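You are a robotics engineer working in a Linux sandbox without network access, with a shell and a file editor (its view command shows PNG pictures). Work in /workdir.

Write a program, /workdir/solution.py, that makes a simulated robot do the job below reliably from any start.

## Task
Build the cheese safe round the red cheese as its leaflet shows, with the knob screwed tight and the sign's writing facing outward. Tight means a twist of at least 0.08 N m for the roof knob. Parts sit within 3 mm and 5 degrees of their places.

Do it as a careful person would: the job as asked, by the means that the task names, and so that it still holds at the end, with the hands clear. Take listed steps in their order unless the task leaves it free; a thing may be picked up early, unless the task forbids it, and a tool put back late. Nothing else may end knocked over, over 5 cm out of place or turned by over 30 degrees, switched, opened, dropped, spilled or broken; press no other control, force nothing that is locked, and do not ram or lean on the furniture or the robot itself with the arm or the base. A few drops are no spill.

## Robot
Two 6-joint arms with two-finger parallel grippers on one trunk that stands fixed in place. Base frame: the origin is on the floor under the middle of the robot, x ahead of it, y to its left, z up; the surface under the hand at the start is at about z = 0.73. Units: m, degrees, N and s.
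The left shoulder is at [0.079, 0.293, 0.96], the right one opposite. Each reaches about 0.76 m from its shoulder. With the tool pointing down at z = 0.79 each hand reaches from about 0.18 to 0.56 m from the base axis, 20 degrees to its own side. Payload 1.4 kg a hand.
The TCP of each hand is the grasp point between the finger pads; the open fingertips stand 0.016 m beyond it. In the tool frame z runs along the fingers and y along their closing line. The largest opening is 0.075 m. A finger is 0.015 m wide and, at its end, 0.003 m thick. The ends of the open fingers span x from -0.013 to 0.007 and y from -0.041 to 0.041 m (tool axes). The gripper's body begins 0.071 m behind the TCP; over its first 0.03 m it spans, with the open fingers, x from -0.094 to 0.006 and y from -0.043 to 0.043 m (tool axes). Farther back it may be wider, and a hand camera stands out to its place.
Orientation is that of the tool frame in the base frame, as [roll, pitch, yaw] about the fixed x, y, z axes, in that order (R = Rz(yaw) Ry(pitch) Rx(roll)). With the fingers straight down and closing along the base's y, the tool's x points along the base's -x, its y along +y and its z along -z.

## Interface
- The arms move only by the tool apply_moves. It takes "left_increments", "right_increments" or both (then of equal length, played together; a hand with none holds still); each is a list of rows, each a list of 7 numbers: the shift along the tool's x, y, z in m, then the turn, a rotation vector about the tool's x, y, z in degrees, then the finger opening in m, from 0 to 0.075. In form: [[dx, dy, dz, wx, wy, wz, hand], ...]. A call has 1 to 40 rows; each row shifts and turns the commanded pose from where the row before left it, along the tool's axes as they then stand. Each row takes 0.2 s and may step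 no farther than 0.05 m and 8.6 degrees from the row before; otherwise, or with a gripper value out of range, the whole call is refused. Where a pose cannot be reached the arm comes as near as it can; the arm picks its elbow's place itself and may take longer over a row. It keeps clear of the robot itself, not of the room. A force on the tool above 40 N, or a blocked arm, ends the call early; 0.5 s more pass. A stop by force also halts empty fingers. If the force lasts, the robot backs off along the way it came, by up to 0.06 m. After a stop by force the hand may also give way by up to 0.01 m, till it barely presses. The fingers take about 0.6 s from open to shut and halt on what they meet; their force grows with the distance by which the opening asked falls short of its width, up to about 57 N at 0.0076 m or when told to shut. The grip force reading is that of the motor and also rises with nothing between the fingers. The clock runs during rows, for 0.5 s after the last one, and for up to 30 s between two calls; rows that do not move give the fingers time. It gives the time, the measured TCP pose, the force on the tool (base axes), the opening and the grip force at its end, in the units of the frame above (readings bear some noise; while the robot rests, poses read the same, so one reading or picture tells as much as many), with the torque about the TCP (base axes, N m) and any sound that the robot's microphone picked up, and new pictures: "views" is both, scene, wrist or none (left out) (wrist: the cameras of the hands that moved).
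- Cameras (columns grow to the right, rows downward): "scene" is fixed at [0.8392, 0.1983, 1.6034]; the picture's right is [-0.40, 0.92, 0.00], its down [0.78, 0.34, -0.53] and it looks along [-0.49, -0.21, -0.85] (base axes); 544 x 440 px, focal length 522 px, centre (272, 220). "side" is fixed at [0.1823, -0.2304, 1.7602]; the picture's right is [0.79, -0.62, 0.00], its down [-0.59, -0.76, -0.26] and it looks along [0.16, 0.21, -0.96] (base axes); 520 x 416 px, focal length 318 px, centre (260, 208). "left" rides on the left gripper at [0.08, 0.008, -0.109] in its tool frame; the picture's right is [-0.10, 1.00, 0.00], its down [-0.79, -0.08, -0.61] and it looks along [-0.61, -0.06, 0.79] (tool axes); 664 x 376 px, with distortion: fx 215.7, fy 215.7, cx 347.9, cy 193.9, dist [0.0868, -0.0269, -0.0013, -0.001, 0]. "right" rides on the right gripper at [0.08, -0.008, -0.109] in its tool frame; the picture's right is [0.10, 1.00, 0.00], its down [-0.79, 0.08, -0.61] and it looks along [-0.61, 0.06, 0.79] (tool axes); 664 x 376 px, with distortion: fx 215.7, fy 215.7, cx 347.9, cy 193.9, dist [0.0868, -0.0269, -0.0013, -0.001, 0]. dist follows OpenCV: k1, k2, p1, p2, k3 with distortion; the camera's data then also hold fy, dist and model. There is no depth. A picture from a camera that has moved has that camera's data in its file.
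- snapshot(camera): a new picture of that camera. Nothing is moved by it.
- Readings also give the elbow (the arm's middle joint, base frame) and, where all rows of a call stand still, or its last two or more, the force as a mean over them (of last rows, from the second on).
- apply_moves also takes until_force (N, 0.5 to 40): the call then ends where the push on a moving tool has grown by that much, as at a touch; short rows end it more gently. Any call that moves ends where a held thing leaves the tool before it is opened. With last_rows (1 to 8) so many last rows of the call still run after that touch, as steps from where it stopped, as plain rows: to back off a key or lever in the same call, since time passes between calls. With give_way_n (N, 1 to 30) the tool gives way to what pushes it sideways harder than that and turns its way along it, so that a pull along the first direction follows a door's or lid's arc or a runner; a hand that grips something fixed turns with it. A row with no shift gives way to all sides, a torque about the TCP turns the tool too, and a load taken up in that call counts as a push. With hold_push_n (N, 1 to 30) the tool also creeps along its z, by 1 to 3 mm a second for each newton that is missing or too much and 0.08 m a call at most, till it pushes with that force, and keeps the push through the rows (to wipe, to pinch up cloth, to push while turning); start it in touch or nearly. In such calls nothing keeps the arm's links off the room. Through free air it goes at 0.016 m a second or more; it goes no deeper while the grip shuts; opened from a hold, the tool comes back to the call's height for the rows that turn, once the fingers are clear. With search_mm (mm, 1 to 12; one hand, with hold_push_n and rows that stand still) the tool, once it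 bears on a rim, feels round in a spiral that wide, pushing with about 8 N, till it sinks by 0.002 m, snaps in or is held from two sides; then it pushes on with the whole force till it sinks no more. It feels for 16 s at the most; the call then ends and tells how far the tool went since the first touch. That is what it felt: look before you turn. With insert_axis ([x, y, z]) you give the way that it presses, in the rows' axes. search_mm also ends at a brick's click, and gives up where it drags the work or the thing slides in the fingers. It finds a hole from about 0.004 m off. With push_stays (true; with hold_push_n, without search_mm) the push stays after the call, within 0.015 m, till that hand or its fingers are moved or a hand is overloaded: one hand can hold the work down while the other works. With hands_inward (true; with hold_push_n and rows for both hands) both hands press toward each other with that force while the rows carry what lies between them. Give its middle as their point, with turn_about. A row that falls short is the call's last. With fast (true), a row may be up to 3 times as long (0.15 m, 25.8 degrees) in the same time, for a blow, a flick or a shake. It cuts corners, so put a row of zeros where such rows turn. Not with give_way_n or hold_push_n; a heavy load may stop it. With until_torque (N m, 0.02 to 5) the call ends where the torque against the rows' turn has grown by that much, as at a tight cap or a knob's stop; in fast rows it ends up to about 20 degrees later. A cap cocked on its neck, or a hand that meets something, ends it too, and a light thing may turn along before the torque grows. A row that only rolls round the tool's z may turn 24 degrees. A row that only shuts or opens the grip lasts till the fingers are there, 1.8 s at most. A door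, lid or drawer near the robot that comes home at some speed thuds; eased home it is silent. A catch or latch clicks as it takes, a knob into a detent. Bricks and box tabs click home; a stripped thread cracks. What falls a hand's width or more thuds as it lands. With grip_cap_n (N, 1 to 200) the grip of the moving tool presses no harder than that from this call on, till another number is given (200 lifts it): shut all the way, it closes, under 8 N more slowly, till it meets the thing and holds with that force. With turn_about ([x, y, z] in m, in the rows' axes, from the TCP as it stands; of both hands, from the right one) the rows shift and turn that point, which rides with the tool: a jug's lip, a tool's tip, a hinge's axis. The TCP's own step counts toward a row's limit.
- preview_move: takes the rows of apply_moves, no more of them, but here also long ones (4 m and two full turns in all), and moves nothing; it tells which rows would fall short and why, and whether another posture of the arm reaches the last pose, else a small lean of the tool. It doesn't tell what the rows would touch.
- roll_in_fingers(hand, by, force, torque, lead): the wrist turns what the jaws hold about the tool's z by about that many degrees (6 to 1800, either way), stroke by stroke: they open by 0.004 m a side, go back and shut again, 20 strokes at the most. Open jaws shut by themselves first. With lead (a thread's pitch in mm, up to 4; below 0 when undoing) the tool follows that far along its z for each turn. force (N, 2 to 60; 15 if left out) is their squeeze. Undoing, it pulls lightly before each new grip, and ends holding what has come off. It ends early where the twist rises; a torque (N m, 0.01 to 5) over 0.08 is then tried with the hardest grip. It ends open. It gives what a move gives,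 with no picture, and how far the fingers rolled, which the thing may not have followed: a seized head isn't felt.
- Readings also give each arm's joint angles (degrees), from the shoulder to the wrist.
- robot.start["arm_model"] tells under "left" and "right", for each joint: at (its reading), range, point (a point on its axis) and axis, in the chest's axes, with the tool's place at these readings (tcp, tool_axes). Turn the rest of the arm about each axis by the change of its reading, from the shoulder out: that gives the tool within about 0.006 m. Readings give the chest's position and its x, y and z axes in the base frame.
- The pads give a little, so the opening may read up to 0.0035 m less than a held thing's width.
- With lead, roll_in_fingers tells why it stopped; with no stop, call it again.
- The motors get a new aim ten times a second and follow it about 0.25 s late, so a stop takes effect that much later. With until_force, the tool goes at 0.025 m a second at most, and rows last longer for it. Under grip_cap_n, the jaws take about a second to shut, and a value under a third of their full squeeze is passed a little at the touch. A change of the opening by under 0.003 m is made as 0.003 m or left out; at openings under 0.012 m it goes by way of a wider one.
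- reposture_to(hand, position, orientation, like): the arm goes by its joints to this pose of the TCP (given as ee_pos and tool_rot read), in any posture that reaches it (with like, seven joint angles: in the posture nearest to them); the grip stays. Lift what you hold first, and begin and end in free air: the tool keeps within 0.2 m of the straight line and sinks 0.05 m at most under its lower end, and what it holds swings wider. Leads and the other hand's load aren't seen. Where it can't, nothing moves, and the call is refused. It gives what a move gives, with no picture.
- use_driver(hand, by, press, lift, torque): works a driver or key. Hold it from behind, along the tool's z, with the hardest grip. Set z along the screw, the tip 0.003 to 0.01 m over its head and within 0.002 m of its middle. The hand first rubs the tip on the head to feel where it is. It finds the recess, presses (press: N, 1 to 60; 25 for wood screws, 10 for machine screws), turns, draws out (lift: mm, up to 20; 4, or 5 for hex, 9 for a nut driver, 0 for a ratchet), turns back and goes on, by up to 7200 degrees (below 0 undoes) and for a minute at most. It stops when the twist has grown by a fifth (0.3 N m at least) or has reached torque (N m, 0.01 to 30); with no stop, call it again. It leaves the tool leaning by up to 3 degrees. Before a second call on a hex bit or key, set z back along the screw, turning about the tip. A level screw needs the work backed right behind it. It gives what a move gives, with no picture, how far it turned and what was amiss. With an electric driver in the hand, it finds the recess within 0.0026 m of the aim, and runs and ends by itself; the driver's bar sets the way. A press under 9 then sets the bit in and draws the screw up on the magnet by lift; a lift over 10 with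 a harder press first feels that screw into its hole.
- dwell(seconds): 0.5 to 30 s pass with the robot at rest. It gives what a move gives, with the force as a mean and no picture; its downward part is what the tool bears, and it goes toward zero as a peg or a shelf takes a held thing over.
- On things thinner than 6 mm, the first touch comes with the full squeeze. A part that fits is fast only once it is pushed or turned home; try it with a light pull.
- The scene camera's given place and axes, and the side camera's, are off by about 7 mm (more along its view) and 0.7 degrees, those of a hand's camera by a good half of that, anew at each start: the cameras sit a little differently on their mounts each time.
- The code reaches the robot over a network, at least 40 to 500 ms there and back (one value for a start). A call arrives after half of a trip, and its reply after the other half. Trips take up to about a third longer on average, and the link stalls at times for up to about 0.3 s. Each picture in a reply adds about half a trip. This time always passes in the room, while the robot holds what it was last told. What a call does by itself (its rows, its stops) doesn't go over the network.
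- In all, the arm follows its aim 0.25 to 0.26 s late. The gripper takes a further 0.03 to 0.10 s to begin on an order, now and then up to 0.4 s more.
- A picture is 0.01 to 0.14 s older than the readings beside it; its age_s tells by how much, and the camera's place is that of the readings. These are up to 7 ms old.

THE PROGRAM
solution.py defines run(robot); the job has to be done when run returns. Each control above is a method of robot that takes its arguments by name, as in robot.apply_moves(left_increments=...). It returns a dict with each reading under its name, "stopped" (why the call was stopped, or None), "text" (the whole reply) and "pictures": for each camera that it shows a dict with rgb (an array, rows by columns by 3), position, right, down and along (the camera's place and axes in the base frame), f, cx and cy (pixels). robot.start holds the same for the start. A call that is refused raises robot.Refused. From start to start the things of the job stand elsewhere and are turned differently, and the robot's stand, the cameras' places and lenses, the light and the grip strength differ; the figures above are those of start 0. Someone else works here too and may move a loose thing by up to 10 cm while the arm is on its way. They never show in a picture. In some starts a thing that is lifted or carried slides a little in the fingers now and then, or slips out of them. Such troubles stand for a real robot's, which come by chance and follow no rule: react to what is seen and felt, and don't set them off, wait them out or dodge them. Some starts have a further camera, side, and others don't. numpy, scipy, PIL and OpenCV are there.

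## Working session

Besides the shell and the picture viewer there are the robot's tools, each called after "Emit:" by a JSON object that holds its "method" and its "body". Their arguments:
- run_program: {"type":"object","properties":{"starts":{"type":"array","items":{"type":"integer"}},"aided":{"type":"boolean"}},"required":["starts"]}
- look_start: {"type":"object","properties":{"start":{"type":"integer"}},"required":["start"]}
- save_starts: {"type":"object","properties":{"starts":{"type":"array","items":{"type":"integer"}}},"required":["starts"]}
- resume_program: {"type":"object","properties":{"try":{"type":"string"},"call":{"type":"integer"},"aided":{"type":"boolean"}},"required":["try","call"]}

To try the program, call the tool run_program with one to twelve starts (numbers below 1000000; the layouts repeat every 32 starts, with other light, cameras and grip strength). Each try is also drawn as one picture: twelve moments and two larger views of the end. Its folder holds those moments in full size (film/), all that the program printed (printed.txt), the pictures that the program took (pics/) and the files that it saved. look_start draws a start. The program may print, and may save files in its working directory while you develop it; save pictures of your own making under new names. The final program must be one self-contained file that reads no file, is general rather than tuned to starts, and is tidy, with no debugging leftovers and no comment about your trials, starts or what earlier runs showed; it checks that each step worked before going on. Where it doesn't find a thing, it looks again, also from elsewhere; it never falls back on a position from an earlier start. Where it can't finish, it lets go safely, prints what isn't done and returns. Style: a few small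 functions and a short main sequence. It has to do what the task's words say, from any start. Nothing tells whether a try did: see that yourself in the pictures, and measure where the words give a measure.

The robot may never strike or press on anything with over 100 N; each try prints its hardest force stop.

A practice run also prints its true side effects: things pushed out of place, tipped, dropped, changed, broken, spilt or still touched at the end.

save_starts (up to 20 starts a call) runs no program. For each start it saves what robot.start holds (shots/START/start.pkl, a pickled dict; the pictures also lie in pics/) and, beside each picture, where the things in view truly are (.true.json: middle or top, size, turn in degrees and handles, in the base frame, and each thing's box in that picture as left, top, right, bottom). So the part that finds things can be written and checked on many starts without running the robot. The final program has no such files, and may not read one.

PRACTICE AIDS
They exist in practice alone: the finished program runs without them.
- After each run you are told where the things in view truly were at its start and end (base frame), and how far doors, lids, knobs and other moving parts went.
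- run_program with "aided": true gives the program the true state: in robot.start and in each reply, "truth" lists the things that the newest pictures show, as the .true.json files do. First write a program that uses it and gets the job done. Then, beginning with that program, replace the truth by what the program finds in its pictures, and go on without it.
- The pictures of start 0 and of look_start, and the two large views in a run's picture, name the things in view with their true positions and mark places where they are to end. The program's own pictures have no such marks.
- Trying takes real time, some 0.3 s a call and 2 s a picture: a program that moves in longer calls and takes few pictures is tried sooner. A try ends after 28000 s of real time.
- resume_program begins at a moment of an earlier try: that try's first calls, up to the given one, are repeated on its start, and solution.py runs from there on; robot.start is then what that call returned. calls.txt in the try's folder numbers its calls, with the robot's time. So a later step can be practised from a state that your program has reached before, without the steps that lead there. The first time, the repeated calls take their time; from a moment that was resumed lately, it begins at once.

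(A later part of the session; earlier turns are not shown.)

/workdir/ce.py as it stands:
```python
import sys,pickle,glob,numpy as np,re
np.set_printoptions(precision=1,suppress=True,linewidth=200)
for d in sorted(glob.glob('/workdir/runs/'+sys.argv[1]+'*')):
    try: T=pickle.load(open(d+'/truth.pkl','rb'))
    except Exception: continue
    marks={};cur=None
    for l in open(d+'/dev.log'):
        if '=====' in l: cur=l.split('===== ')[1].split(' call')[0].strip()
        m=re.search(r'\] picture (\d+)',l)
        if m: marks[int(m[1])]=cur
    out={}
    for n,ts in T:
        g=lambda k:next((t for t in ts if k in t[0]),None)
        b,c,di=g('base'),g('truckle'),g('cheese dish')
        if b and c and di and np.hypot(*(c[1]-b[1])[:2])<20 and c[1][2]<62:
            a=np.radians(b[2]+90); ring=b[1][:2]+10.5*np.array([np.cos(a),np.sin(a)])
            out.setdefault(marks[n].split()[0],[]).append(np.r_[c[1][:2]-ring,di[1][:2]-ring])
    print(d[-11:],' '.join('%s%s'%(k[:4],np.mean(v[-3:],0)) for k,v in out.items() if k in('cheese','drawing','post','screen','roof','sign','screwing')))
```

Emit:
{"method": "run_program", "body": {"starts": [124,109,120,128,112], "aided": true}}

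```text
start 124: the program ran to its end; ended at 1481 s after 706 calls; force stops 0; side effects: none; picture: runs/035_start124/film.png
truly, at the start (base frame, m): corner post middle [0.505, 0.185, 0.802], turned -90.0 degrees; corner post middle [0.505, 0.127, 0.802], turned 0.0 degrees; corner post middle [0.505, 0.069, 0.802], turned -90.0 degrees; corner post middle [0.505, 0.011, 0.802], turned -180.0 degrees; fly screen middle [0.265, 0.13, 0.79], turned -90.0 degrees; fly screen middle [0.311, 0.13, 0.79], turned -90.0 degrees; fly screen middle [0.357, 0.13, 0.79], turned -90.0 degrees; fly screen middle [0.403, 0.13, 0.79], turned -90.0 degrees; cheese dish middle [0.29, -0.275, 0.75], turned -90.0 degrees; waxed cheese truckle middle [0.306, -0.469, 0.751], turned -1.0 degrees; cheese safe roof middle [0.465, -0.34, 0.763], turned -90.0 degrees; slate sign middle [0.26, -0.005, 0.765], turned -90.0 degrees; roof knob middle [0.246, -0.192, 0.755], turned 78.0 degrees; cheese safe base middle [0.425, -0.122, 0.754], turned -90.0 degrees; green work board middle [0.39, -0.11, 0.745], turned -90.0 degrees; red napkin middle [0.615, 0.398, 0.747], its own corners [[0.594, 0.502, 0.731], [0.522, 0.385, 0.735], [0.606, 0.254, 0.756], [0.717, 0.454, 0.731]], 35% lying open
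truly, at the end (base frame, m): corner post middle [0.498, -0.061, 0.808], turned -180.0 degrees; corner post middle [0.373, -0.184, 0.808], turned 0.0 degrees; corner post middle [0.374, -0.06, 0.808], turned -90.0 degrees; corner post middle [0.497, -0.185, 0.808], turned 90.0 degrees; fly screen middle [0.373, -0.121, 0.811], turned -91.0 degrees; fly screen middle [0.436, -0.06, 0.811], turned -1.0 degrees; fly screen middle [0.434, -0.184, 0.811], turned 179.0 degrees; fly screen middle [0.497, -0.123, 0.811], turned -91.0 degrees; cheese dish middle [0.436, -0.122, 0.774], turned -92.0 degrees; waxed cheese truckle middle [0.435, -0.123, 0.789], turned -3.0 degrees; cheese safe roof middle [0.435, -0.122, 0.871], turned -91.0 degrees; slate sign middle [0.346, -0.122, 0.771], turned -90.0 degrees; roof knob middle [0.435, -0.122, 0.886], turned 79.0 degrees; cheese safe base middle [0.425, -0.122, 0.754], turned -90.0 degrees; green work board middle [0.39, -0.11, 0.745], turned -90.0 degrees
Trouble: the sign is not where it was.

start 109: the program ran to its end; ended at 1782 s after 835 calls; force stops 0; side effects: none; picture: runs/035_start109/film.png
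truly, at the start (base frame, m): corner post middle [0.555, 0.235, 0.802], turned -90.0 degrees; corner post middle [0.555, 0.177, 0.802], turned 0.0 degrees; corner post middle [0.555, 0.119, 0.802], turned -90.0 degrees; corner post middle [0.555, 0.061, 0.802], turned -180.0 degrees; fly screen middle [0.315, 0.18, 0.79], turned -90.0 degrees; fly screen middle [0.361, 0.18, 0.79], turned -90.0 degrees; fly screen middle [0.407, 0.18, 0.79], turned -90.0 degrees; fly screen middle [0.453, 0.18, 0.79], turned -90.0 degrees; cheese dish middle [0.34, -0.225, 0.75], turned -90.0 degrees; waxed cheese truckle middle [0.284, -0.405, 0.757], turned 2.0 degrees; cheese safe roof middle [0.515, -0.29, 0.763], turned -90.0 degrees; slate sign middle [0.31, 0.045, 0.765], turned -90.0 degrees; roof knob middle [0.263, 0.067, 0.745], turned -80.0 degrees; green work board middle [0.44, -0.06, 0.745], turned -90.0 degrees; cheese safe base middle [0.475, -0.072, 0.754], turned -90.0 degrees
truly, at the end (base frame, m): corner post middle [0.506, 0.036, 0.808], turned 180.0 degrees; corner post middle [0.38, -0.087, 0.808], turned 0.0 degrees; corner post middle [0.382, 0.037, 0.808], turned -90.0 degrees; corner post middle [0.504, -0.088, 0.808], turned 90.0 degrees; fly screen middle [0.381, -0.024, 0.811], turned -91.0 degrees; fly screen middle [0.444, 0.037, 0.811], turned -1.0 degrees; fly screen middle [0.442, -0.088, 0.811], turned -1.0 degrees; fly screen middle [0.505, -0.027, 0.811], turned -91.0 degrees; cheese dish middle [0.444, -0.027, 0.774], turned -88.0 degrees; waxed cheese truckle middle [0.443, -0.027, 0.789], turned 32.0 degrees; cheese safe roof middle [0.443, -0.026, 0.871], turned -91.0 degrees; slate sign middle [0.454, 0.172, 0.766], turned -91.0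 degrees; roof knob middle [0.443, -0.026, 0.886], turned -115.0 degrees; cheese safe base middle [0.433, -0.025, 0.754], turned -90.0 degrees; green work board middle [0.44, -0.06, 0.745], turned -90.0 degrees
Trouble: the cheese is not seated.
Trouble: the sign slipped from the fingers.
Trouble: the sign is not where it was.
Trouble: the sign is not where it was.
Trouble: the sign is not where it was.
Trouble: the sign is not where it was.
Trouble: the sign is not where it was.
Trouble: the sign is not where it was.
Trouble: the sign is not where it was.

start 120: the program ran to its end; ended at 1321 s after 669 calls; force stops 0; side effects: none; picture: runs/035_start120/film.png
truly, at the start (base frame, m): corner post middle [0.505, 0.185, 0.802], turned -90.0 degrees; corner post middle [0.505, 0.127, 0.802], turned 0.0 degrees; corner post middle [0.505, 0.069, 0.802], turned -90.0 degrees; corner post middle [0.505, 0.011, 0.802], turned -180.0 degrees; fly screen middle [0.265, 0.13, 0.79], turned -90.0 degrees; fly screen middle [0.311, 0.13, 0.79], turned -90.0 degrees; fly screen middle [0.357, 0.13, 0.79], turned -90.0 degrees; fly screen middle [0.403, 0.13, 0.79], turned -90.0 degrees; cheese dish middle [0.29, -0.275, 0.75], turned -90.0 degrees; waxed cheese truckle middle [0.317, -0.48, 0.751], turned -168.0 degrees; cheese safe roof middle [0.465, -0.34, 0.763], turned -90.0 degrees; slate sign middle [0.26, -0.005, 0.765], turned -90.0 degrees; roof knob middle [0.228, -0.117, 0.755], turned 102.0 degrees; cheese safe base middle [0.425, -0.122, 0.754], turned -90.0 degrees; green work board middle [0.39, -0.11, 0.745], turned -90.0 degrees; red napkin middle [0.615, 0.398, 0.747], its own corners [[0.594, 0.502, 0.731], [0.522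, 0.385, 0.735], [0.606, 0.254, 0.756], [0.717, 0.454, 0.731]], 35% lying open
truly, at the end (base frame, m): corner post middle [0.498, -0.061, 0.808], turned 180.0 degrees; corner post middle [0.373, -0.184, 0.808], turned 0.0 degrees; corner post middle [0.374, -0.06, 0.808], turned -90.0 degrees; corner post middle [0.497, -0.185, 0.808], turned 90.0 degrees; fly screen middle [0.373, -0.121, 0.811], turned -91.0 degrees; fly screen middle [0.436, -0.06, 0.811], turned -1.0 degrees; fly screen middle [0.434, -0.184, 0.811], turned 179.0 degrees; fly screen middle [0.497, -0.123, 0.811], turned -91.0 degrees; cheese dish middle [0.435, -0.122, 0.774], turned -92.0 degrees; waxed cheese truckle middle [0.434, -0.121, 0.789], turned -107.0 degrees; cheese safe roof middle [0.435, -0.122, 0.871], turned -91.0 degrees; slate sign middle [0.346, -0.123, 0.771], turned -91.0 degrees; roof knob middle [0.435, -0.122, 0.886], turned 71.0 degrees; cheese safe base middle [0.425, -0.122, 0.754], turned -90.0 degrees; green work board middle [0.39, -0.11, 0.745], turned -90.0 degrees
Trouble: the cheese is not seated.

start 128: the program ran to its end; ended at 1398 s after 675 calls; force stops 0; side effects: none; picture: runs/035_start128/film.png
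truly, at the start (base frame, m): corner post middle [0.555, 0.285, 0.802], turned -90.0 degrees; corner post middle [0.555, 0.227, 0.802], turned 0.0 degrees; corner post middle [0.555, 0.169, 0.802], turned -90.0 degrees; corner post middle [0.555, 0.111, 0.802], turned -180.0 degrees; fly screen middle [0.315, 0.23, 0.79], turned -90.0 degrees; fly screen middle [0.361, 0.23, 0.79], turned -90.0 degrees; fly screen middle [0.407, 0.23, 0.79], turned -90.0 degrees; fly screen middle [0.453, 0.23, 0.79], turned -90.0 degrees; cheese dish middle [0.34, -0.175, 0.75], turned -90.0 degrees; waxed cheese truckle middle [0.341, -0.38, 0.751], turned -114.0 degrees; cheese safe roof middle [0.515, -0.24, 0.763], turned -90.0 degrees; slate sign middle [0.31, 0.095, 0.765], turned -90.0 degrees; roof knob middle [0.285, -0.022, 0.755], turned 103.0 degrees; cheese safe base middle [0.475, -0.022, 0.754], turned -90.0 degrees; green work board middle [0.44, -0.01, 0.745], turned -90.0 degrees; cheese safe leaflet middle [0.725, 0.049, 0.863], turned -91.0 degrees
truly, at the end (base frame, m): corner post middle [0.508, 0.084, 0.808], turned -180.0 degrees; corner post middle [0.383, -0.04, 0.808], turned 1.0 degrees; corner post middle [0.384, 0.085, 0.808], turned -90.0 degrees; corner post middle [0.507, -0.04, 0.808], turned 90.0 degrees; fly screen middle [0.383, 0.023, 0.811], turned -91.0 degrees; fly screen middle [0.446, 0.084, 0.811], turned -1.0 degrees; fly screen middle [0.444, -0.04, 0.811], turned -1.0 degrees; fly screen middle [0.507, 0.021, 0.811], turned -91.0 degrees; cheese dish middle [0.446, 0.021, 0.774], turned -96.0 degrees; waxed cheese truckle middle [0.446, 0.022, 0.789], turned -115.0 degrees; cheese safe roof middle [0.445, 0.022, 0.871], turned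 -91.0 degrees; slate sign middle [0.357, 0.022, 0.771], turned -90.0 degrees; roof knob middle [0.445, 0.022, 0.886], turned 72.0 degrees; cheese safe base middle [0.435, 0.022, 0.754], turned -90.0 degrees; green work board middle [0.44, -0.01, 0.745], turned -90.0 degrees; cheese safe leaflet middle [0.725, 0.049, 0.863], turned -91.0 degrees

start 112: the program ran to its end; ended at 1594 s after 807 calls; force stops 0; side effects: none; picture: runs/035_start112/film.png
truly, at the start (base frame, m): corner post middle [0.605, 0.185, 0.802], turned -90.0 degrees; corner post middle [0.605, 0.127, 0.802], turned 0.0 degrees; corner post middle [0.605, 0.069, 0.802], turned -90.0 degrees; corner post middle [0.605, 0.011, 0.802], turned -180.0 degrees; fly screen middle [0.365, 0.13, 0.79], turned -90.0 degrees; fly screen middle [0.411, 0.13, 0.79], turned -90.0 degrees; fly screen middle [0.457, 0.13, 0.79], turned -90.0 degrees; fly screen middle [0.503, 0.13, 0.79], turned -90.0 degrees; cheese dish middle [0.39, -0.275, 0.75], turned -90.0 degrees; waxed cheese truckle middle [0.45, -0.47, 0.751], turned -62.0 degrees; cheese safe roof middle [0.565, -0.34, 0.763], turned -90.0 degrees; slate sign middle [0.36, -0.005, 0.765], turned -90.0 degrees; roof knob middle [0.314, -0.038, 0.745], turned -130.0 degrees; green work board middle [0.49, -0.11, 0.745], turned -90.0 degrees; cheese safe base middle [0.525, -0.122, 0.754], turned -90.0 degrees
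truly, at the end (base frame, m): corner post middle [0.537, 0.008, 0.808], turned 180.0 degrees; corner post middle [0.41, -0.113, 0.808], turned -1.0 degrees; corner post middle [0.413, 0.011, 0.808], turned -91.0 degrees; corner post middle [0.534, -0.116, 0.808], turned 89.0 degrees; fly screen middle [0.412, -0.05, 0.811], turned -92.0 degrees; fly screen middle [0.476, 0.01, 0.811], turned -2.0 degrees; fly screen middle [0.472, -0.115, 0.811], turned -2.0 degrees; fly screen middle [0.536, -0.054, 0.811], turned -92.0 degrees; cheese dish middle [0.474, -0.054, 0.774], turned -93.0 degrees; waxed cheese truckle middle [0.474, -0.053, 0.789], turned -62.0 degrees; cheese safe roof middle [0.474, -0.053, 0.871], turned -92.0 degrees; slate sign middle [0.385, -0.051, 0.771], turned -91.0 degrees; roof knob middle [0.474, -0.053, 0.886], turned -98.0 degrees; cheese safe base middle [0.463, -0.052, 0.754], turned -91.0 degrees; green work board middle [0.49, -0.11, 0.745], turned -90.0 degrees
Trouble: the fingertip does not go into the socket.
Trouble: the cheese is not seated.
Trouble: the right arm fell short.
Trouble: the right arm fell short.
```

```bash
cd /workdir && for s in 124 109 120 128 112; do echo "--- $s"; ./sm.sh 035_start$s | cut -c1-330; done; python3 ce.py 035
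```

```text
--- 124
looking round@0
dish@10 -1 s0.9(0.3 0.0 -0.2) tb[0.8 -0.1 0.2]t0
making room@38
drawing the base near@38
cheese@38 1 0 s0.7(-0.7 -0.3 0.2) tb[0.7 -0.6 0.2]t0
post 1@68 R0.6 15 14 14 14 -1 s0.8(-0.5 -0.7 0.4) tb[0.2 0.9 0.3]t0
post 2@123 R0.7 15 -0 s0.7(-0.2 -0.2 -0.1) tb[1. 0.1 0.9]t0
post 3@160 R1.3 14 14 15 14 14 R-0.2 15 14 -0 s0.7(-1.4 -0.2 0.2) tb[1.4 1. 0.5]t0
post 4@238 R0.4 -0 s0.7(-0.3 0.6 -0.3) tb[0.5 0.2 1. ]t0
screen 1@271 R-1.5 -1 s0.9(0.2 -0.0 0.2) tb[-0.7 -0. -0.2]t0
screen 2@307 R-0.9 -1 s0.8(0.0 0.0 0.0) tb[0.6 0.7 -0.1]t0
screen 3@343 R-0.1 -1 s0.9(-0.1 0.0 0.0) tb[-0.1 -0.4 -0. ]t0
screen 4@379 R0.2 -1 s0.8(0.0 -0.2 -0.5) tb[1. -0.2 0.5]t0
roof@413 -0 s0.7(-0.6 -0.2 0.2) tb[0.6 0.7 -0.8]t0
knob@440 -0 s0.7(-0.5 -0.3 0.7) tb[0.4 0.7 -0.8]t0
screwing@470 k18.3 9 5 10 8 4 8 1 11 4 7 10 11 8 5 8 7 9 11 10 6 k16.0 8 6 9 9 6 7 9 7 9 10 6 10 12 10 8 9 10 -1 14 8 k13.4 8 8 6 10 9 10 10 10 6 10 8 9 17 48 k12.7 43
sign@609 !!@613 the sign is not where it was; R-0.6 0 R0.2 16 0 s0.4(-0.3 0.4 0.5) tb[-0.1 0. -0.5]t0
writing outward@703
clear@704
end real 1348 s cpu 175@706
--- 109
looking round@0
dish@23 -1 s0.9(-0.0 -1.1 -0.6) tb[0. 0.3 0.6]t0
making room@52
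drawing the base near@52
cheese@66 1 s0.7(0.1 -1.8 -0.1) tb[-0.5 2.2 0.7]t0 !!@95 the cheese is not seated; 1 0 s0.6(0.4 -1.5 -0.2) tb[-0.4 0.8 0.8]t0
post 1@132 R-0.4 -1 s0.8(0.2 0.6 0.1) tb[-0.8 0.1 0.6]t0
post 2@165 R0.8 0 s0.7(0.1 -0.1 -0.2) tb[0.5 0.6 1. ]t0
post 3@199 R0.1 -0 s0.7(0.1 0.4 -0.2) tb[-0.5 -0.2 1. ]t0
post 4@232 F72:-3.1 R4.6 0 s0.7(0.0 -0.1 -0.0) tb[-0.5 0.7 0.8]t0
screen 1@266 R-0.2 -1 s0.9(0.7 -0.0 -0.2) tb[0.4 -0.5 0.2]t0
screen 2@302 R0.0 95 -1 s0.8(-0.2 0.5 -0.1) tb[-0.4 -0.1 0.1]t0
screen 3@341 R-0.5 95 95 95 -1 s0.8(-0.0 0.3 0.1) tb[0.7 0.1 -0.1]t0
screen 4@387 R0.3 -0 s0.8(0.6 -0.0 -0.3) tb[-0.1 0.4 0.4]t0
roof@423 -0 s0.8(0.6 0.4 0.0) tb[0.3 0.5 -0.5]t0
knob@451 -1 s0.9(0.6 0.4 0.2) tb[0.1 -0.2 -0.3]t0
screwing@485 k18.2 5 9 11 3 10 7 8 9 11 8 7 2 11 8 7 4 k16.2 6 10 13 3 2 3 12 4 8 6 9 4 8 7 9 9 k14.7 12 7 9 7 11 9 8 11 7 9 11 8 8 2 8 5 k12.6 3 8 12 42 k12.0 46
sign@641 F148:-2.7 R0.1 !!@664 the sign slipped from the fingers; !!@689 the sign is not where it was; !!@712 the sign is not where it was; !!@735 the sign is not where it was; !!@758 the sign is not where it was; !!@781 the sign is not where it was; !!@804 the sign is not where it was; !!@827 the sign is not where it was;
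clear@833
end real 1491 s cpu 263@835
--- 120
looking round@0
dish@12 -1 s0.9(-0.0 -0.0 -0.7) tb[-0.1 0.1 0.7]t0
making room@43
drawing the base near@43
cheese@43 1 s0.8(0.4 -1.8 -0.1) tb[-0.2 0.7 0.6]t0 !!@70 the cheese is not seated; 0 s0.8(-1.3 0.3 -0.0) tb[0.4 1.7 0.5]t0
post 1@103 R-5.1 8 F45:4.6 R0.0 13 -2 s0.9(0.5 0.1 0.0) tb[-0.3 -0.1 0.7]t0
post 2@157 R0.5 -0 s0.7(0.4 -0.3 -0.3) tb[-0.2 0.4 1.1]t0
post 3@191 F61:-5.1 R0.1 -1 s0.8(0.2 -0.1 0.2) tb[-0.1 0.3 0.5]t0
post 4@223 R0.7 0 s0.8(-0.5 0.0 -0.1) tb[0.2 -0.1 0.9]t0
screen 1@257 R-1.9 -1 s0.9(0.4 -0.0 0.4) tb[0.7 -1. -0.4]t0
screen 2@293 R0.3 -1 s0.8(0.0 -0.0 0.0) tb[0. 0.8 -0. ]t0
screen 3@330 R-0.7 -1 s0.8(-0.1 -0.1 0.1) tb[-0.3 -0.7 -0.1]t0
screen 4@367 R-0.7 -1 s0.9(0.8 0.2 -0.1) tb[0. -0.5 0.2]t0
roof@402 -0 s0.8(-0.8 -0.0 0.2) tb[-0.7 0.4 -0.7]t0
knob@430 -1 s0.8(-0.9 0.1 0.4) tb[-0.6 0.3 -0.4]t0
screwing@461 k18.0 5 6 9 7 7 9 7 5 5 10 1 10 6 5 6 5 -1 4 6 8 k16.0 4 8 6 7 5 10 8 10 10 6 3 3 1 9 5 6 8 11 6 6 k13.6 6 6 8 6 10 5 10 10 6 7 7 7 14 40 k12.3 40
sign@598 R0.7 0 R-0.7 -0 s0.7(-0.2 -0.5 0.5) tb[0.1 -0.1 -0.5]t0
writing outward@666
clear@667
end real 1202 s cpu 173@669
--- 128
looking round@0
dish@12 -2 s0.8(0.1 -0.3 -0.9) tb[0.1 0.5 1. ]t0
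making room@41
drawing the base near@41
cheese@56 0 s0.7(0.5 -0.4 0.2) tb[-0.2 0.7 0.2]t0
post 1@84 R0.1 -0 s0.6(0.3 0.0 -0.0) tb[0.4 0.7 0.8]t0
post 2@120 R0.5 15 15 0 s0.6(0.0 -0.3 -0.4) tb[-0.3 1.3 1.2]t0
post 3@162 F51:3.0 F52:-2.9 R0.3 -0 s0.5(-0.1 -0.0 -0.0) tb[-0.3 0.1 0.8]t0
post 4@195 F59:-4.2 R4.6 0 s0.5(0.1 0.1 -0.0) tb[-0.1 0.1 0.8]t0
screen 1@230 R-1.6 -1 s0.7(0.5 0.0 0.0) tb[0.1 0. -0.1]t0
screen 2@266 R-0.6 -2 s0.8(0.1 -0.4 0.0) tb[-0.6 -0.3 -0.1]t0
screen 3@301 R-0.5 -1 s0.8(0.0 -0.1 -0.0) tb[0.8 0.4 0. ]t0
screen 4@335 R-0.2 -1 s0.8(-0.2 0.2 -0.2) tb[0.6 0. 0.3]t0
roof@371 -0 s0.7(1.0 0.4 0.1) tb[-0.6 0.4 -0.6]t0
knob@399 -0 s0.7(0.8 0.3 0.2) tb[-0.5 0.6 -0.2]t0
screwing@429 k18.0 5 11 6 5 5 7 6 8 9 9 7 10 7 8 7 5 k16.2 11 10 8 4 6 11 9 8 11 6 6 8 4 9 2 5 k14.3 9 9 7 8 2 8 6 3 10 8 10 1 6 10 7 3 k12.2 11 8 11 16 27 k11.8 24
sign@593 R-0.2 -0 R-0.2 0 s0.5(-0.2 -0.6 0.6) tb[0.5 0.7 -0.7]t0
writing outward@672
clear@673
end real 1267 s cpu 181@675
--- 112
looking round@0
dish@13 -0 s0.9(-0.9 -1.4 -0.2) tb[0.2 0.3 0.2]t0
making room@44
drawing the base near@44 !!@55 the fingertip does not go into the socket;
cheese@78 1 1 s0.7(-1.5 0.9 0.0) tb[0.8 -1.4 0.4]t0 !!@110 the cheese is not seated; 0 s0.8(-0.4 0.6 0.3) tb[0.2 -0.1 0.2]t0
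post 1@142 R0.1 -1 s0.8(0.5 0.9 -0.1) tb[-0.5 0.2 0.9]t0
post 2@175 R0.0 -1 s0.7(0.0 0.1 -0.2) tb[0.3 1.5 1. ]t0
post 3@208 R0.7 14 -1 s0.7(0.3 -0.1 0.1) tb[0.2 -0.1 0.6]t0
post 4@245 R1.4 15 15 15 15 -0 s0.6(-0.4 -0.2 0.1) tb[-0.5 1.1 0.6]t0
screen 1@299 R-1.1 94 -2 s0.7(0.1 -0.1 -0.0) tb[0.5 0.9 0.1]t0
screen 2@339 R-0.6 94 -2 s0.8(0.0 0.5 -0.0) tb[1.8 -0.1 0. ]t0
screen 3@379 R0.5 -2 s0.8(0.0 -0.1 -0.0) tb[0.2 0.5 0. ]t0
screen 4@412 R-0.1 95 95 95 95 -2 s0.9(0.8 0.0 -0.4) tb[0.5 0.1 0.5]t0
roof@464 -0 s0.7(1.2 0.7 0.2) tb[-0.2 -0.5 0.3]t0
knob@492 -1 s0.8(0.9 0.8 0.4) tb[0.1 -0.5 -0.4]t0
screwing@520 k18.1 5 10 8 7 5 10 7 10 9 11 10 11 8 9 7 5 k16.3 8 9 8 6 11 6 9 10 10 7 4 8 9 8 9 6 k14.7 7 10 9 7 14 12 7 9 6 8 7 9 8 8 8 10 k12.9 4 12 12 7 8 24 k11.9 61 !!@680 the right arm fell short; k11.9 31 k12.2 55 !!@712 the right arm fell short; k12.2 28 k12.5 48
sign@749 R1.2 16 16 16 16 -0 s0.5(0.2 -0.5 0.3) tb[-0. 0.8 -0.3]t0
writing outward@804
clear@805
end real 1409 s cpu 206@807
35_start109 chee[ 0.2 -2.   1.5 -2. ] post[ 0.5 -2.   1.5 -2. ] scre[ 0.5 -2.   1.5 -2. ] roof[ 0.5 -2.   1.5 -2. ] scre[-0.5 -2.   0.5 -2. ] sign[-0.5 -2.   0.5 -2. ]
35_start112 chee[-0.8 -1.2  0.5 -1.8] post[-0.5 -0.8  0.5 -1.8] scre[-0.5 -0.8  0.5 -1.8] roof[-0.5 -0.8  0.5 -1.8] scre[ 0.5 -0.8  0.5 -1.8] sign[ 0.5 -0.8  0.5 -1.8]
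35_start120 chee[-0.8  1.  -0.5  0. ] post[-1.5  1.  -0.5  0. ] scre[-1.5  1.  -0.5  0. ] roof[-1.5  1.  -0.5  0. ] scre[-1.5  1.  -0.5  0. ] sign[-1.5  1.  -0.5  0. ]
35_start124 chee[-0.5 -1.   0.5  0. ] post[-0.5 -1.   0.5  0. ] scre[-0.5 -1.   0.5  0. ] roof[-0.5 -1.   0.5  0. ] scre[-0.5 -1.   0.5  0. ] sign[-0.5 -1.   0.5  0. ]
35_start128 chee[ 0.5 -1.   0.5 -2. ] post[ 0.5  0.   0.5 -1. ] scre[ 0.5  0.   0.5 -1. ] roof[ 0.5  0.   0.5 -1. ] scre[ 0.5  0.   0.5 -1. ] sign[ 0.5  0.   0.5 -1. ]
```

```bash
cd /workdir && sed -n '/===== sign/,$p' runs/035_start109/dev.log | grep -v 'fit .* look\|step\|picture' | cut -c1-210 | head -90
```

```text
[641] ===== sign call 641 real 1154
[641] grip sign
[641] grip sign left [ 0.  0. 38.] lean 5 head -90 -90 merit 24
[641] travel right spare 0.0 15
[642] right 15 rows  tool [ -80.88 -179.46  162.53] lag [ 0.83 -0.33  2.51] F [0.8 1.  1.5] w 72.7 t 1305.2
[643] right 3 rows  tool [ -80.67 -179.05  160.54] lag [1.03 0.07 0.51] F [ 0.5 -0.1  0.3] w 0.0 t 1309.7
[643] travel left spare 0.0 22
[644] left 22 rows  tool [-174.09  114.3    92.78] lag [ 0.85 -3.    2.23] F [ 2.5 -3.9 -0.3] w 24.1 t 1315.6
[645] left 1 rows {'views': 'wrist'} tool [-175.27  114.98   91.95] lag [-0.35 -2.3   1.43] F [-0.7 -0.6  0. ] w 24.1 t 1316.4
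[645]    fit 144 refit:sign m 0.75 n 61 [-0.14 -0.25  0.02  0.08  0.21  0.23]
[645] hover sign [-0.08 -0.27  0.02  0.08  0.21  0.23] true-believed [ 0.1  0.2 -0. ] yaw -90.0 tilt 0
[646] left 6 rows  tool [-176.62  115.73   51.72] lag [-1.4  -1.06  1.77] F [-0.4 -0.1  0.8] w 24.1 t 1318.7
[647] left 9 rows  tool [-174.57  116.23   50.45] lag [ 0.59 -0.63  0.51] F [-0.3 -1.1 -0.4] w 24.1 t 1321.1
[648] left 1 rows {'views': 'wrist'} tool [-174.78  116.02   50.58] lag [ 0.39 -0.83  0.61] F [-1.   0.2  0.3] w 24.1 t 1321.9
[649] left 3 rows {'grip_cap_n': 200} tool [-174.75  116.18   50.82] lag [ 0.49 -0.83  0.61] F [-1.1  1.  -0.2] w 4.0 t 1323.8
[649] gripped sign 4.0
[650] left 1 rows {'views': 'wrist'} tool [-174.74  116.18   50.8 ] lag [ 0.49 -0.83  0.61] F [-1.1  1.1 -0.6] w 4.0 t 1324.6
[651] left 6 rows  tool [-175.9   118.     80.89] lag [-0.77  1.   -4.14] F [-2.2  1.2 -1.7] w 4.0 t 1326.8
[652] left 1 rows {'views': 'wrist'} tool [-175.9   117.7    81.17] lag [-0.77  0.7  -3.84] F [-0.6 -0.5 -0.5] w 4.0 t 1327.7
[652]    follow 147 sign m 0.54 [ 0.47 -0.21 -0.09 -0.12  0.25 -0.02] true-believed [-0.   0.7  0. ] yaw -90.0 tilt 1 0.54/85 0.50/76 0.40/74 0.32/59 0.59/77 0.45/72
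[652] travel left spare 0.0 24
[653] left 24 rows  tool [-30.36 253.01  96.38] lag [1.38 1.08 3.44] F [ 0.9 -0.1  0.8] w 4.0 t 1334.9
[654] left 1 rows  tool [-30.95 252.68  95.38] lag [0.91 1.2  3.49] F [ 1.  -1.3  1.4] w 4.0 t 1335.7
[655] left 9 rows  tool [-33.59 250.73  90.3 ] lag [-1.81 -0.7  -1.37] F [ 3.  -0.4 -0.5] w 4.0 t 1338.2
[656] left 1 rows {'views': 'wrist'} tool [-33.49 251.02  90.21] lag [-1.71 -0.4  -1.47] F [ 0.9  0.1 -0.6] w 4.0 t 1339.0
[656]    fit 148 refit:base m 0.84 n 90 [-0.41 -0.13  0.    0.    0.    0.21]
[657] right 1 rows {'views': 'wrist'} tool [ -81.07 -179.06  160.24] lag [0.63 0.07 0.21] F [-0.7 -0.2  0. ] w 0.0 t 1340.8
[657]    fit 149 watch m 0.64 n 848 [ 0.4   0.99 -0.27 -0.   -0.05  0.  ]
[657]    follow 148 sign m 0.67 [ 0.16  0.35 -2.76 -0.15 -0.22 -0.05] true-believed [-0.  -0.3  0.1] yaw -90.0 tilt 2 0.67/80 0.69/77 0.61/79 0.50/69 0.64/89 0.66/78
[658] left 13 rows  tool [-38.51 250.3   87.55] lag [ 0.39 -0.67  3.03] F [-0.1 -0.3  0.2] w 4.0 t 1345.1
[659] left 2 rows  tool [-39.96 250.89  81.71] lag [-0.1  -0.83  2.27] F [ 3.2 -1.5  0.1] w 4.0 t 1346.1
[660] left 2 rows  tool [-39.33 251.07  76.88] lag [ 0.03 -0.72  2.34] F [-5.3  2.1  0.2] w 4.0 t 1347.2
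[661] left 2 rows  tool [-39.9  250.74  71.65] lag [-0.33 -0.95  2.15] F [-1.1  0.3  0.9] w 4.0 t 1348.2
[662] left 2 rows  tool [-39.71 251.12  71.64] lag [-0.09 -0.59  7.09] F [ 0.8 -0.8  2.2] w 4.0 t 1349.2
[662] sink [-0.21  0.18 -0.08  0.14 -0.24  0.03] level -8 true-believed [-0.7 -1.1  1.1] yaw -90.0 tilt 2
[662] rim 0.1
[663] left 16 rows  tool [-31.67 249.17  81.89] lag [ 0.3  -1.77  4.44] F [ 0.  -0.6  0.3] w 4.0 t 1353.1
[664]    !! apply_moves stopped in row 2 (left hand): the held thing left the tool; the commanded pose is now the measured one []
[664] trouble the sign slipped from the fingers
[666] left 3 rows  tool [-32.15 250.15  76.87] lag [-0.3 -0.5 -0.1] F [-0.3  0.3  0.2] w 20.9 t 1357.1
[667] left 6 rows  tool [-34.12 249.42 116.65] lag [-2.01 -0.65 -5.12] F [ 3.6 -1.4 -2. ] w 20.9 t 1358.9
[668] left 9 rows  tool [-33.86 249.79 121.68] lag [-1.73 -0.23 -0.14] F [-1.5  0.4  0.1] w 20.9 t 1361.4
[669] right 3 rows  tool [ -80.72 -179.15  160.25] lag [0.63 0.17 0.21] F [ 0.2 -0.5 -0.1] w 20.9 t 1362.8
[670] right 8 rows  tool [ -80.11 -178.93  202.8 ] lag [ 0.76  0.24 -2.36] F [ 0.2 -1.1 -0.7] w 20.9 t 1365.0
[671] right 9 rows  tool [ -81.13 -178.82  204.23] lag [-0.24  0.39 -0.96] F [ 0. -1.  0.] w 20.9 t 1367.5
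[672] left 1 rows {'views': 'wrist'} tool [-33.77 249.69 121.77] lag [ 0.1 -0.1  0.1] F [-0.3  1.2 -0.2] w 20.9 t 1368.3
[673] right 1 rows {'views': 'wrist'} tool [ -80.55 -178.7   204.84] lag [ 0.36  0.49 -0.36] F [-0.4 -0.9 -0.5] w 20.9 t 1393.2
[673] base [-41.89  46.36   0.02  -0.     0.    -0.65] [([-52.0, 47.0, 24.0], -90.0, 0)]
[674] left 1 rows {'views': 'wrist'} tool [-33.19 249.7  122.15] lag [ 0.4 -0.3  0.2] F [-0.8 -0.1 -0.1] w 20.9 t 1401.8
[674] search sign merit 0.80 False
[675] right 1 rows {'views': 'wrist'} tool [ -80.36 -178.85  205.11] lag [ 0.46  0.49 -0.26] F [ 0.5 -0.2  0.9] w 20.9 t 1403.3
[675] search sign merit 0.80 False
[675] travel right spare 0.0 8
[676] right 8 rows  tool [-189.78 -258.04  208.25] lag [ 0.27  1.8  -1.71] F [-4.   1.5 -2. ] w 74.9 t 1406.3
[677] right 1 rows {'views': 'wrist'} tool [-189.79 -257.83  208.22] lag [ 0.27  2.   -1.71] F [-0.3 -0.4 -0.8] w 74.9 t 1407.1
[677] search sign merit 0.80 False
[677] travel left spare 0.0 19
[678] left 19 rows  tool [-187.33  128.36  207.48] lag [ 2.87 -1.61 -2.42] F [ 4.4 -2.5  2.3] w 74.9 t 1412.1
[679] left 1 rows {'views': 'wrist'} tool [-187.33  128.36  207.36] lag [ 2.87 -1.61 -2.52] F [ 1.9 -1.7  0.3] w 74.9 t 1412.9
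[679] search sign merit 0.80 False
[679] travel left spare 0.0 10
[680] left 10 rows  tool [-80.54 270.56 159.81] lag [ 1.57 -0.12 -0.05] F [ 6.3 -1.4 -0.2] w 74.9 t 1416.3
[681] left 3 rows  tool [-81.02 271.17 159.39] lag [ 1.07  0.48 -0.45] F [-1.   0.1 -1.2] w 0.0 t 1418.0
[681] travel right spare 0.0 7
[682] right 7 rows  tool [-188.36  -61.59  208.98] lag [ 1.26 -1.12 -1.08] F [-2.5 -1.9 -0.6] w 74.9 t 1420.1
[683] right 1 rows {'views': 'wrist'} tool [-187.97  -61.31  209.29] lag [ 1.66 -0.82 -0.78] F [-1.  -1.2 -1.3] w 74.9 t 1421.0
[683] search sign merit 0.80 False
[683] travel left spare 0.0 11
[684] left 11 rows  tool [-58.55 191.59 210.42] lag [1.43 1.52 0.42] F [-8.4  4.1 -2.6] w 74.9 t 1424.4
[685] left 1 rows {'views': 'wrist'} tool [-58.55 191.5  210.72] lag [1.43 1.42 0.72] F [-3.5  1.4 -1.2] w 74.9 t 1425.3
[685] search sign merit 0.87 (array([-36.63, 242.85,  35.37]), np.float64(5.496312709893745), 'true-believed [  7.8   1.2 -22.3] yaw -91.0 tilt 0')
[685] grip sign left [-6.  0. 42.] lean 50 head -1 -1 merit 29
[685] travel right spare 0.0 10
[686] right 10 rows  tool [ -81.93 -177.35  161.68] lag [-0.35  1.27  1.51] F [1.3 1.4 0. ] w 74.9 t 1429.0
[687] right 3 rows  tool [ -81.54 -177.73  162.34] lag [0.05 0.87 2.21] F [0.6 0.2 0.2] w 0.0 t 1433.6
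[687] travel left spare 0.0 18
[688] left 18 rows  tool [-44.88 242.99 114.22] lag [ 2.    0.18 -2.26] F [ 4.2 -0.4 -0.7] w 70.9 t 1438.0
[689] left 1 rows {'views': 'wrist'} tool [-45.01 243.09 114.03] lag [ 1.9   0.38 -2.46] F [ 1.9 -0.6 -0.8] w 70.9 t 1438.8
[689]    fit 158 refit:sign m 0.35 n 143 [ 4.1   0.73  0.19  0.24 -0.08  5.72]
[689] trouble the sign is not where it was
[690] left 3 rows  tool [-45.21 242.52 114.56] lag [ 2.3   0.18 -1.46] F [ 1.5  0.4 -0.8] w 74.9 t 1440.5
[691] left 6 rows  tool [-43.68 243.54 157.58] lag [ 1.33  1.1  -2.21] F [-1.4  0.3 -1.7] w 74.9 t 1442.4
[692] left 9 rows  tool [-44.3  243.81 158.81] lag [ 0.74  1.36 -0.99] F [ 0.3 -0.3 -0.6] w 74.9 t 1444.8
[693] right 3 rows  tool [ -82.03 -177.94  162.14] lag [-0.45  0.67  2.01] F [-0.9 -0.3 -0.3] w 20.9 t 1446.2
[694] right 8 rows  tool [ -82.25 -178.23  203.85] lag [-0.2  -0.33 -3.28] F [-0.5 -0.5 -0.9] w 20.9 t 1448.5
[695] right 9 rows  tool [ -81.94 -177.64  206.36] lag [ 0.11  0.32 -0.78] F [-1.2  0.4 -0.3] w 20.9 t 1450.9
[696] left 1 rows {'views': 'wrist'} tool [-44.2  243.79 158.92] lag [ 0.84  1.36 -0.89] F [ 0.   0.7 -0.5] w 74.9 t 1451.8
[696] base [-42.87  46.97   0.02   0.     0.    -1.48] [([-52.0, 47.0, 24.0], -90.0, 0)]
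[697] left 1 rows {'views': 'wrist'} tool [-44.26 243.45 158.84] lag [ 0.94  1.26 -0.79] F [-0.4  1.1  0. ] w 74.9 t 1457.0
[697] search sign merit 0.80 False
```

```bash
cd /workdir && python3 pv.py 035_start109 148 150 152 155 157 158 -x -c 2
```

```text
(no output)
```

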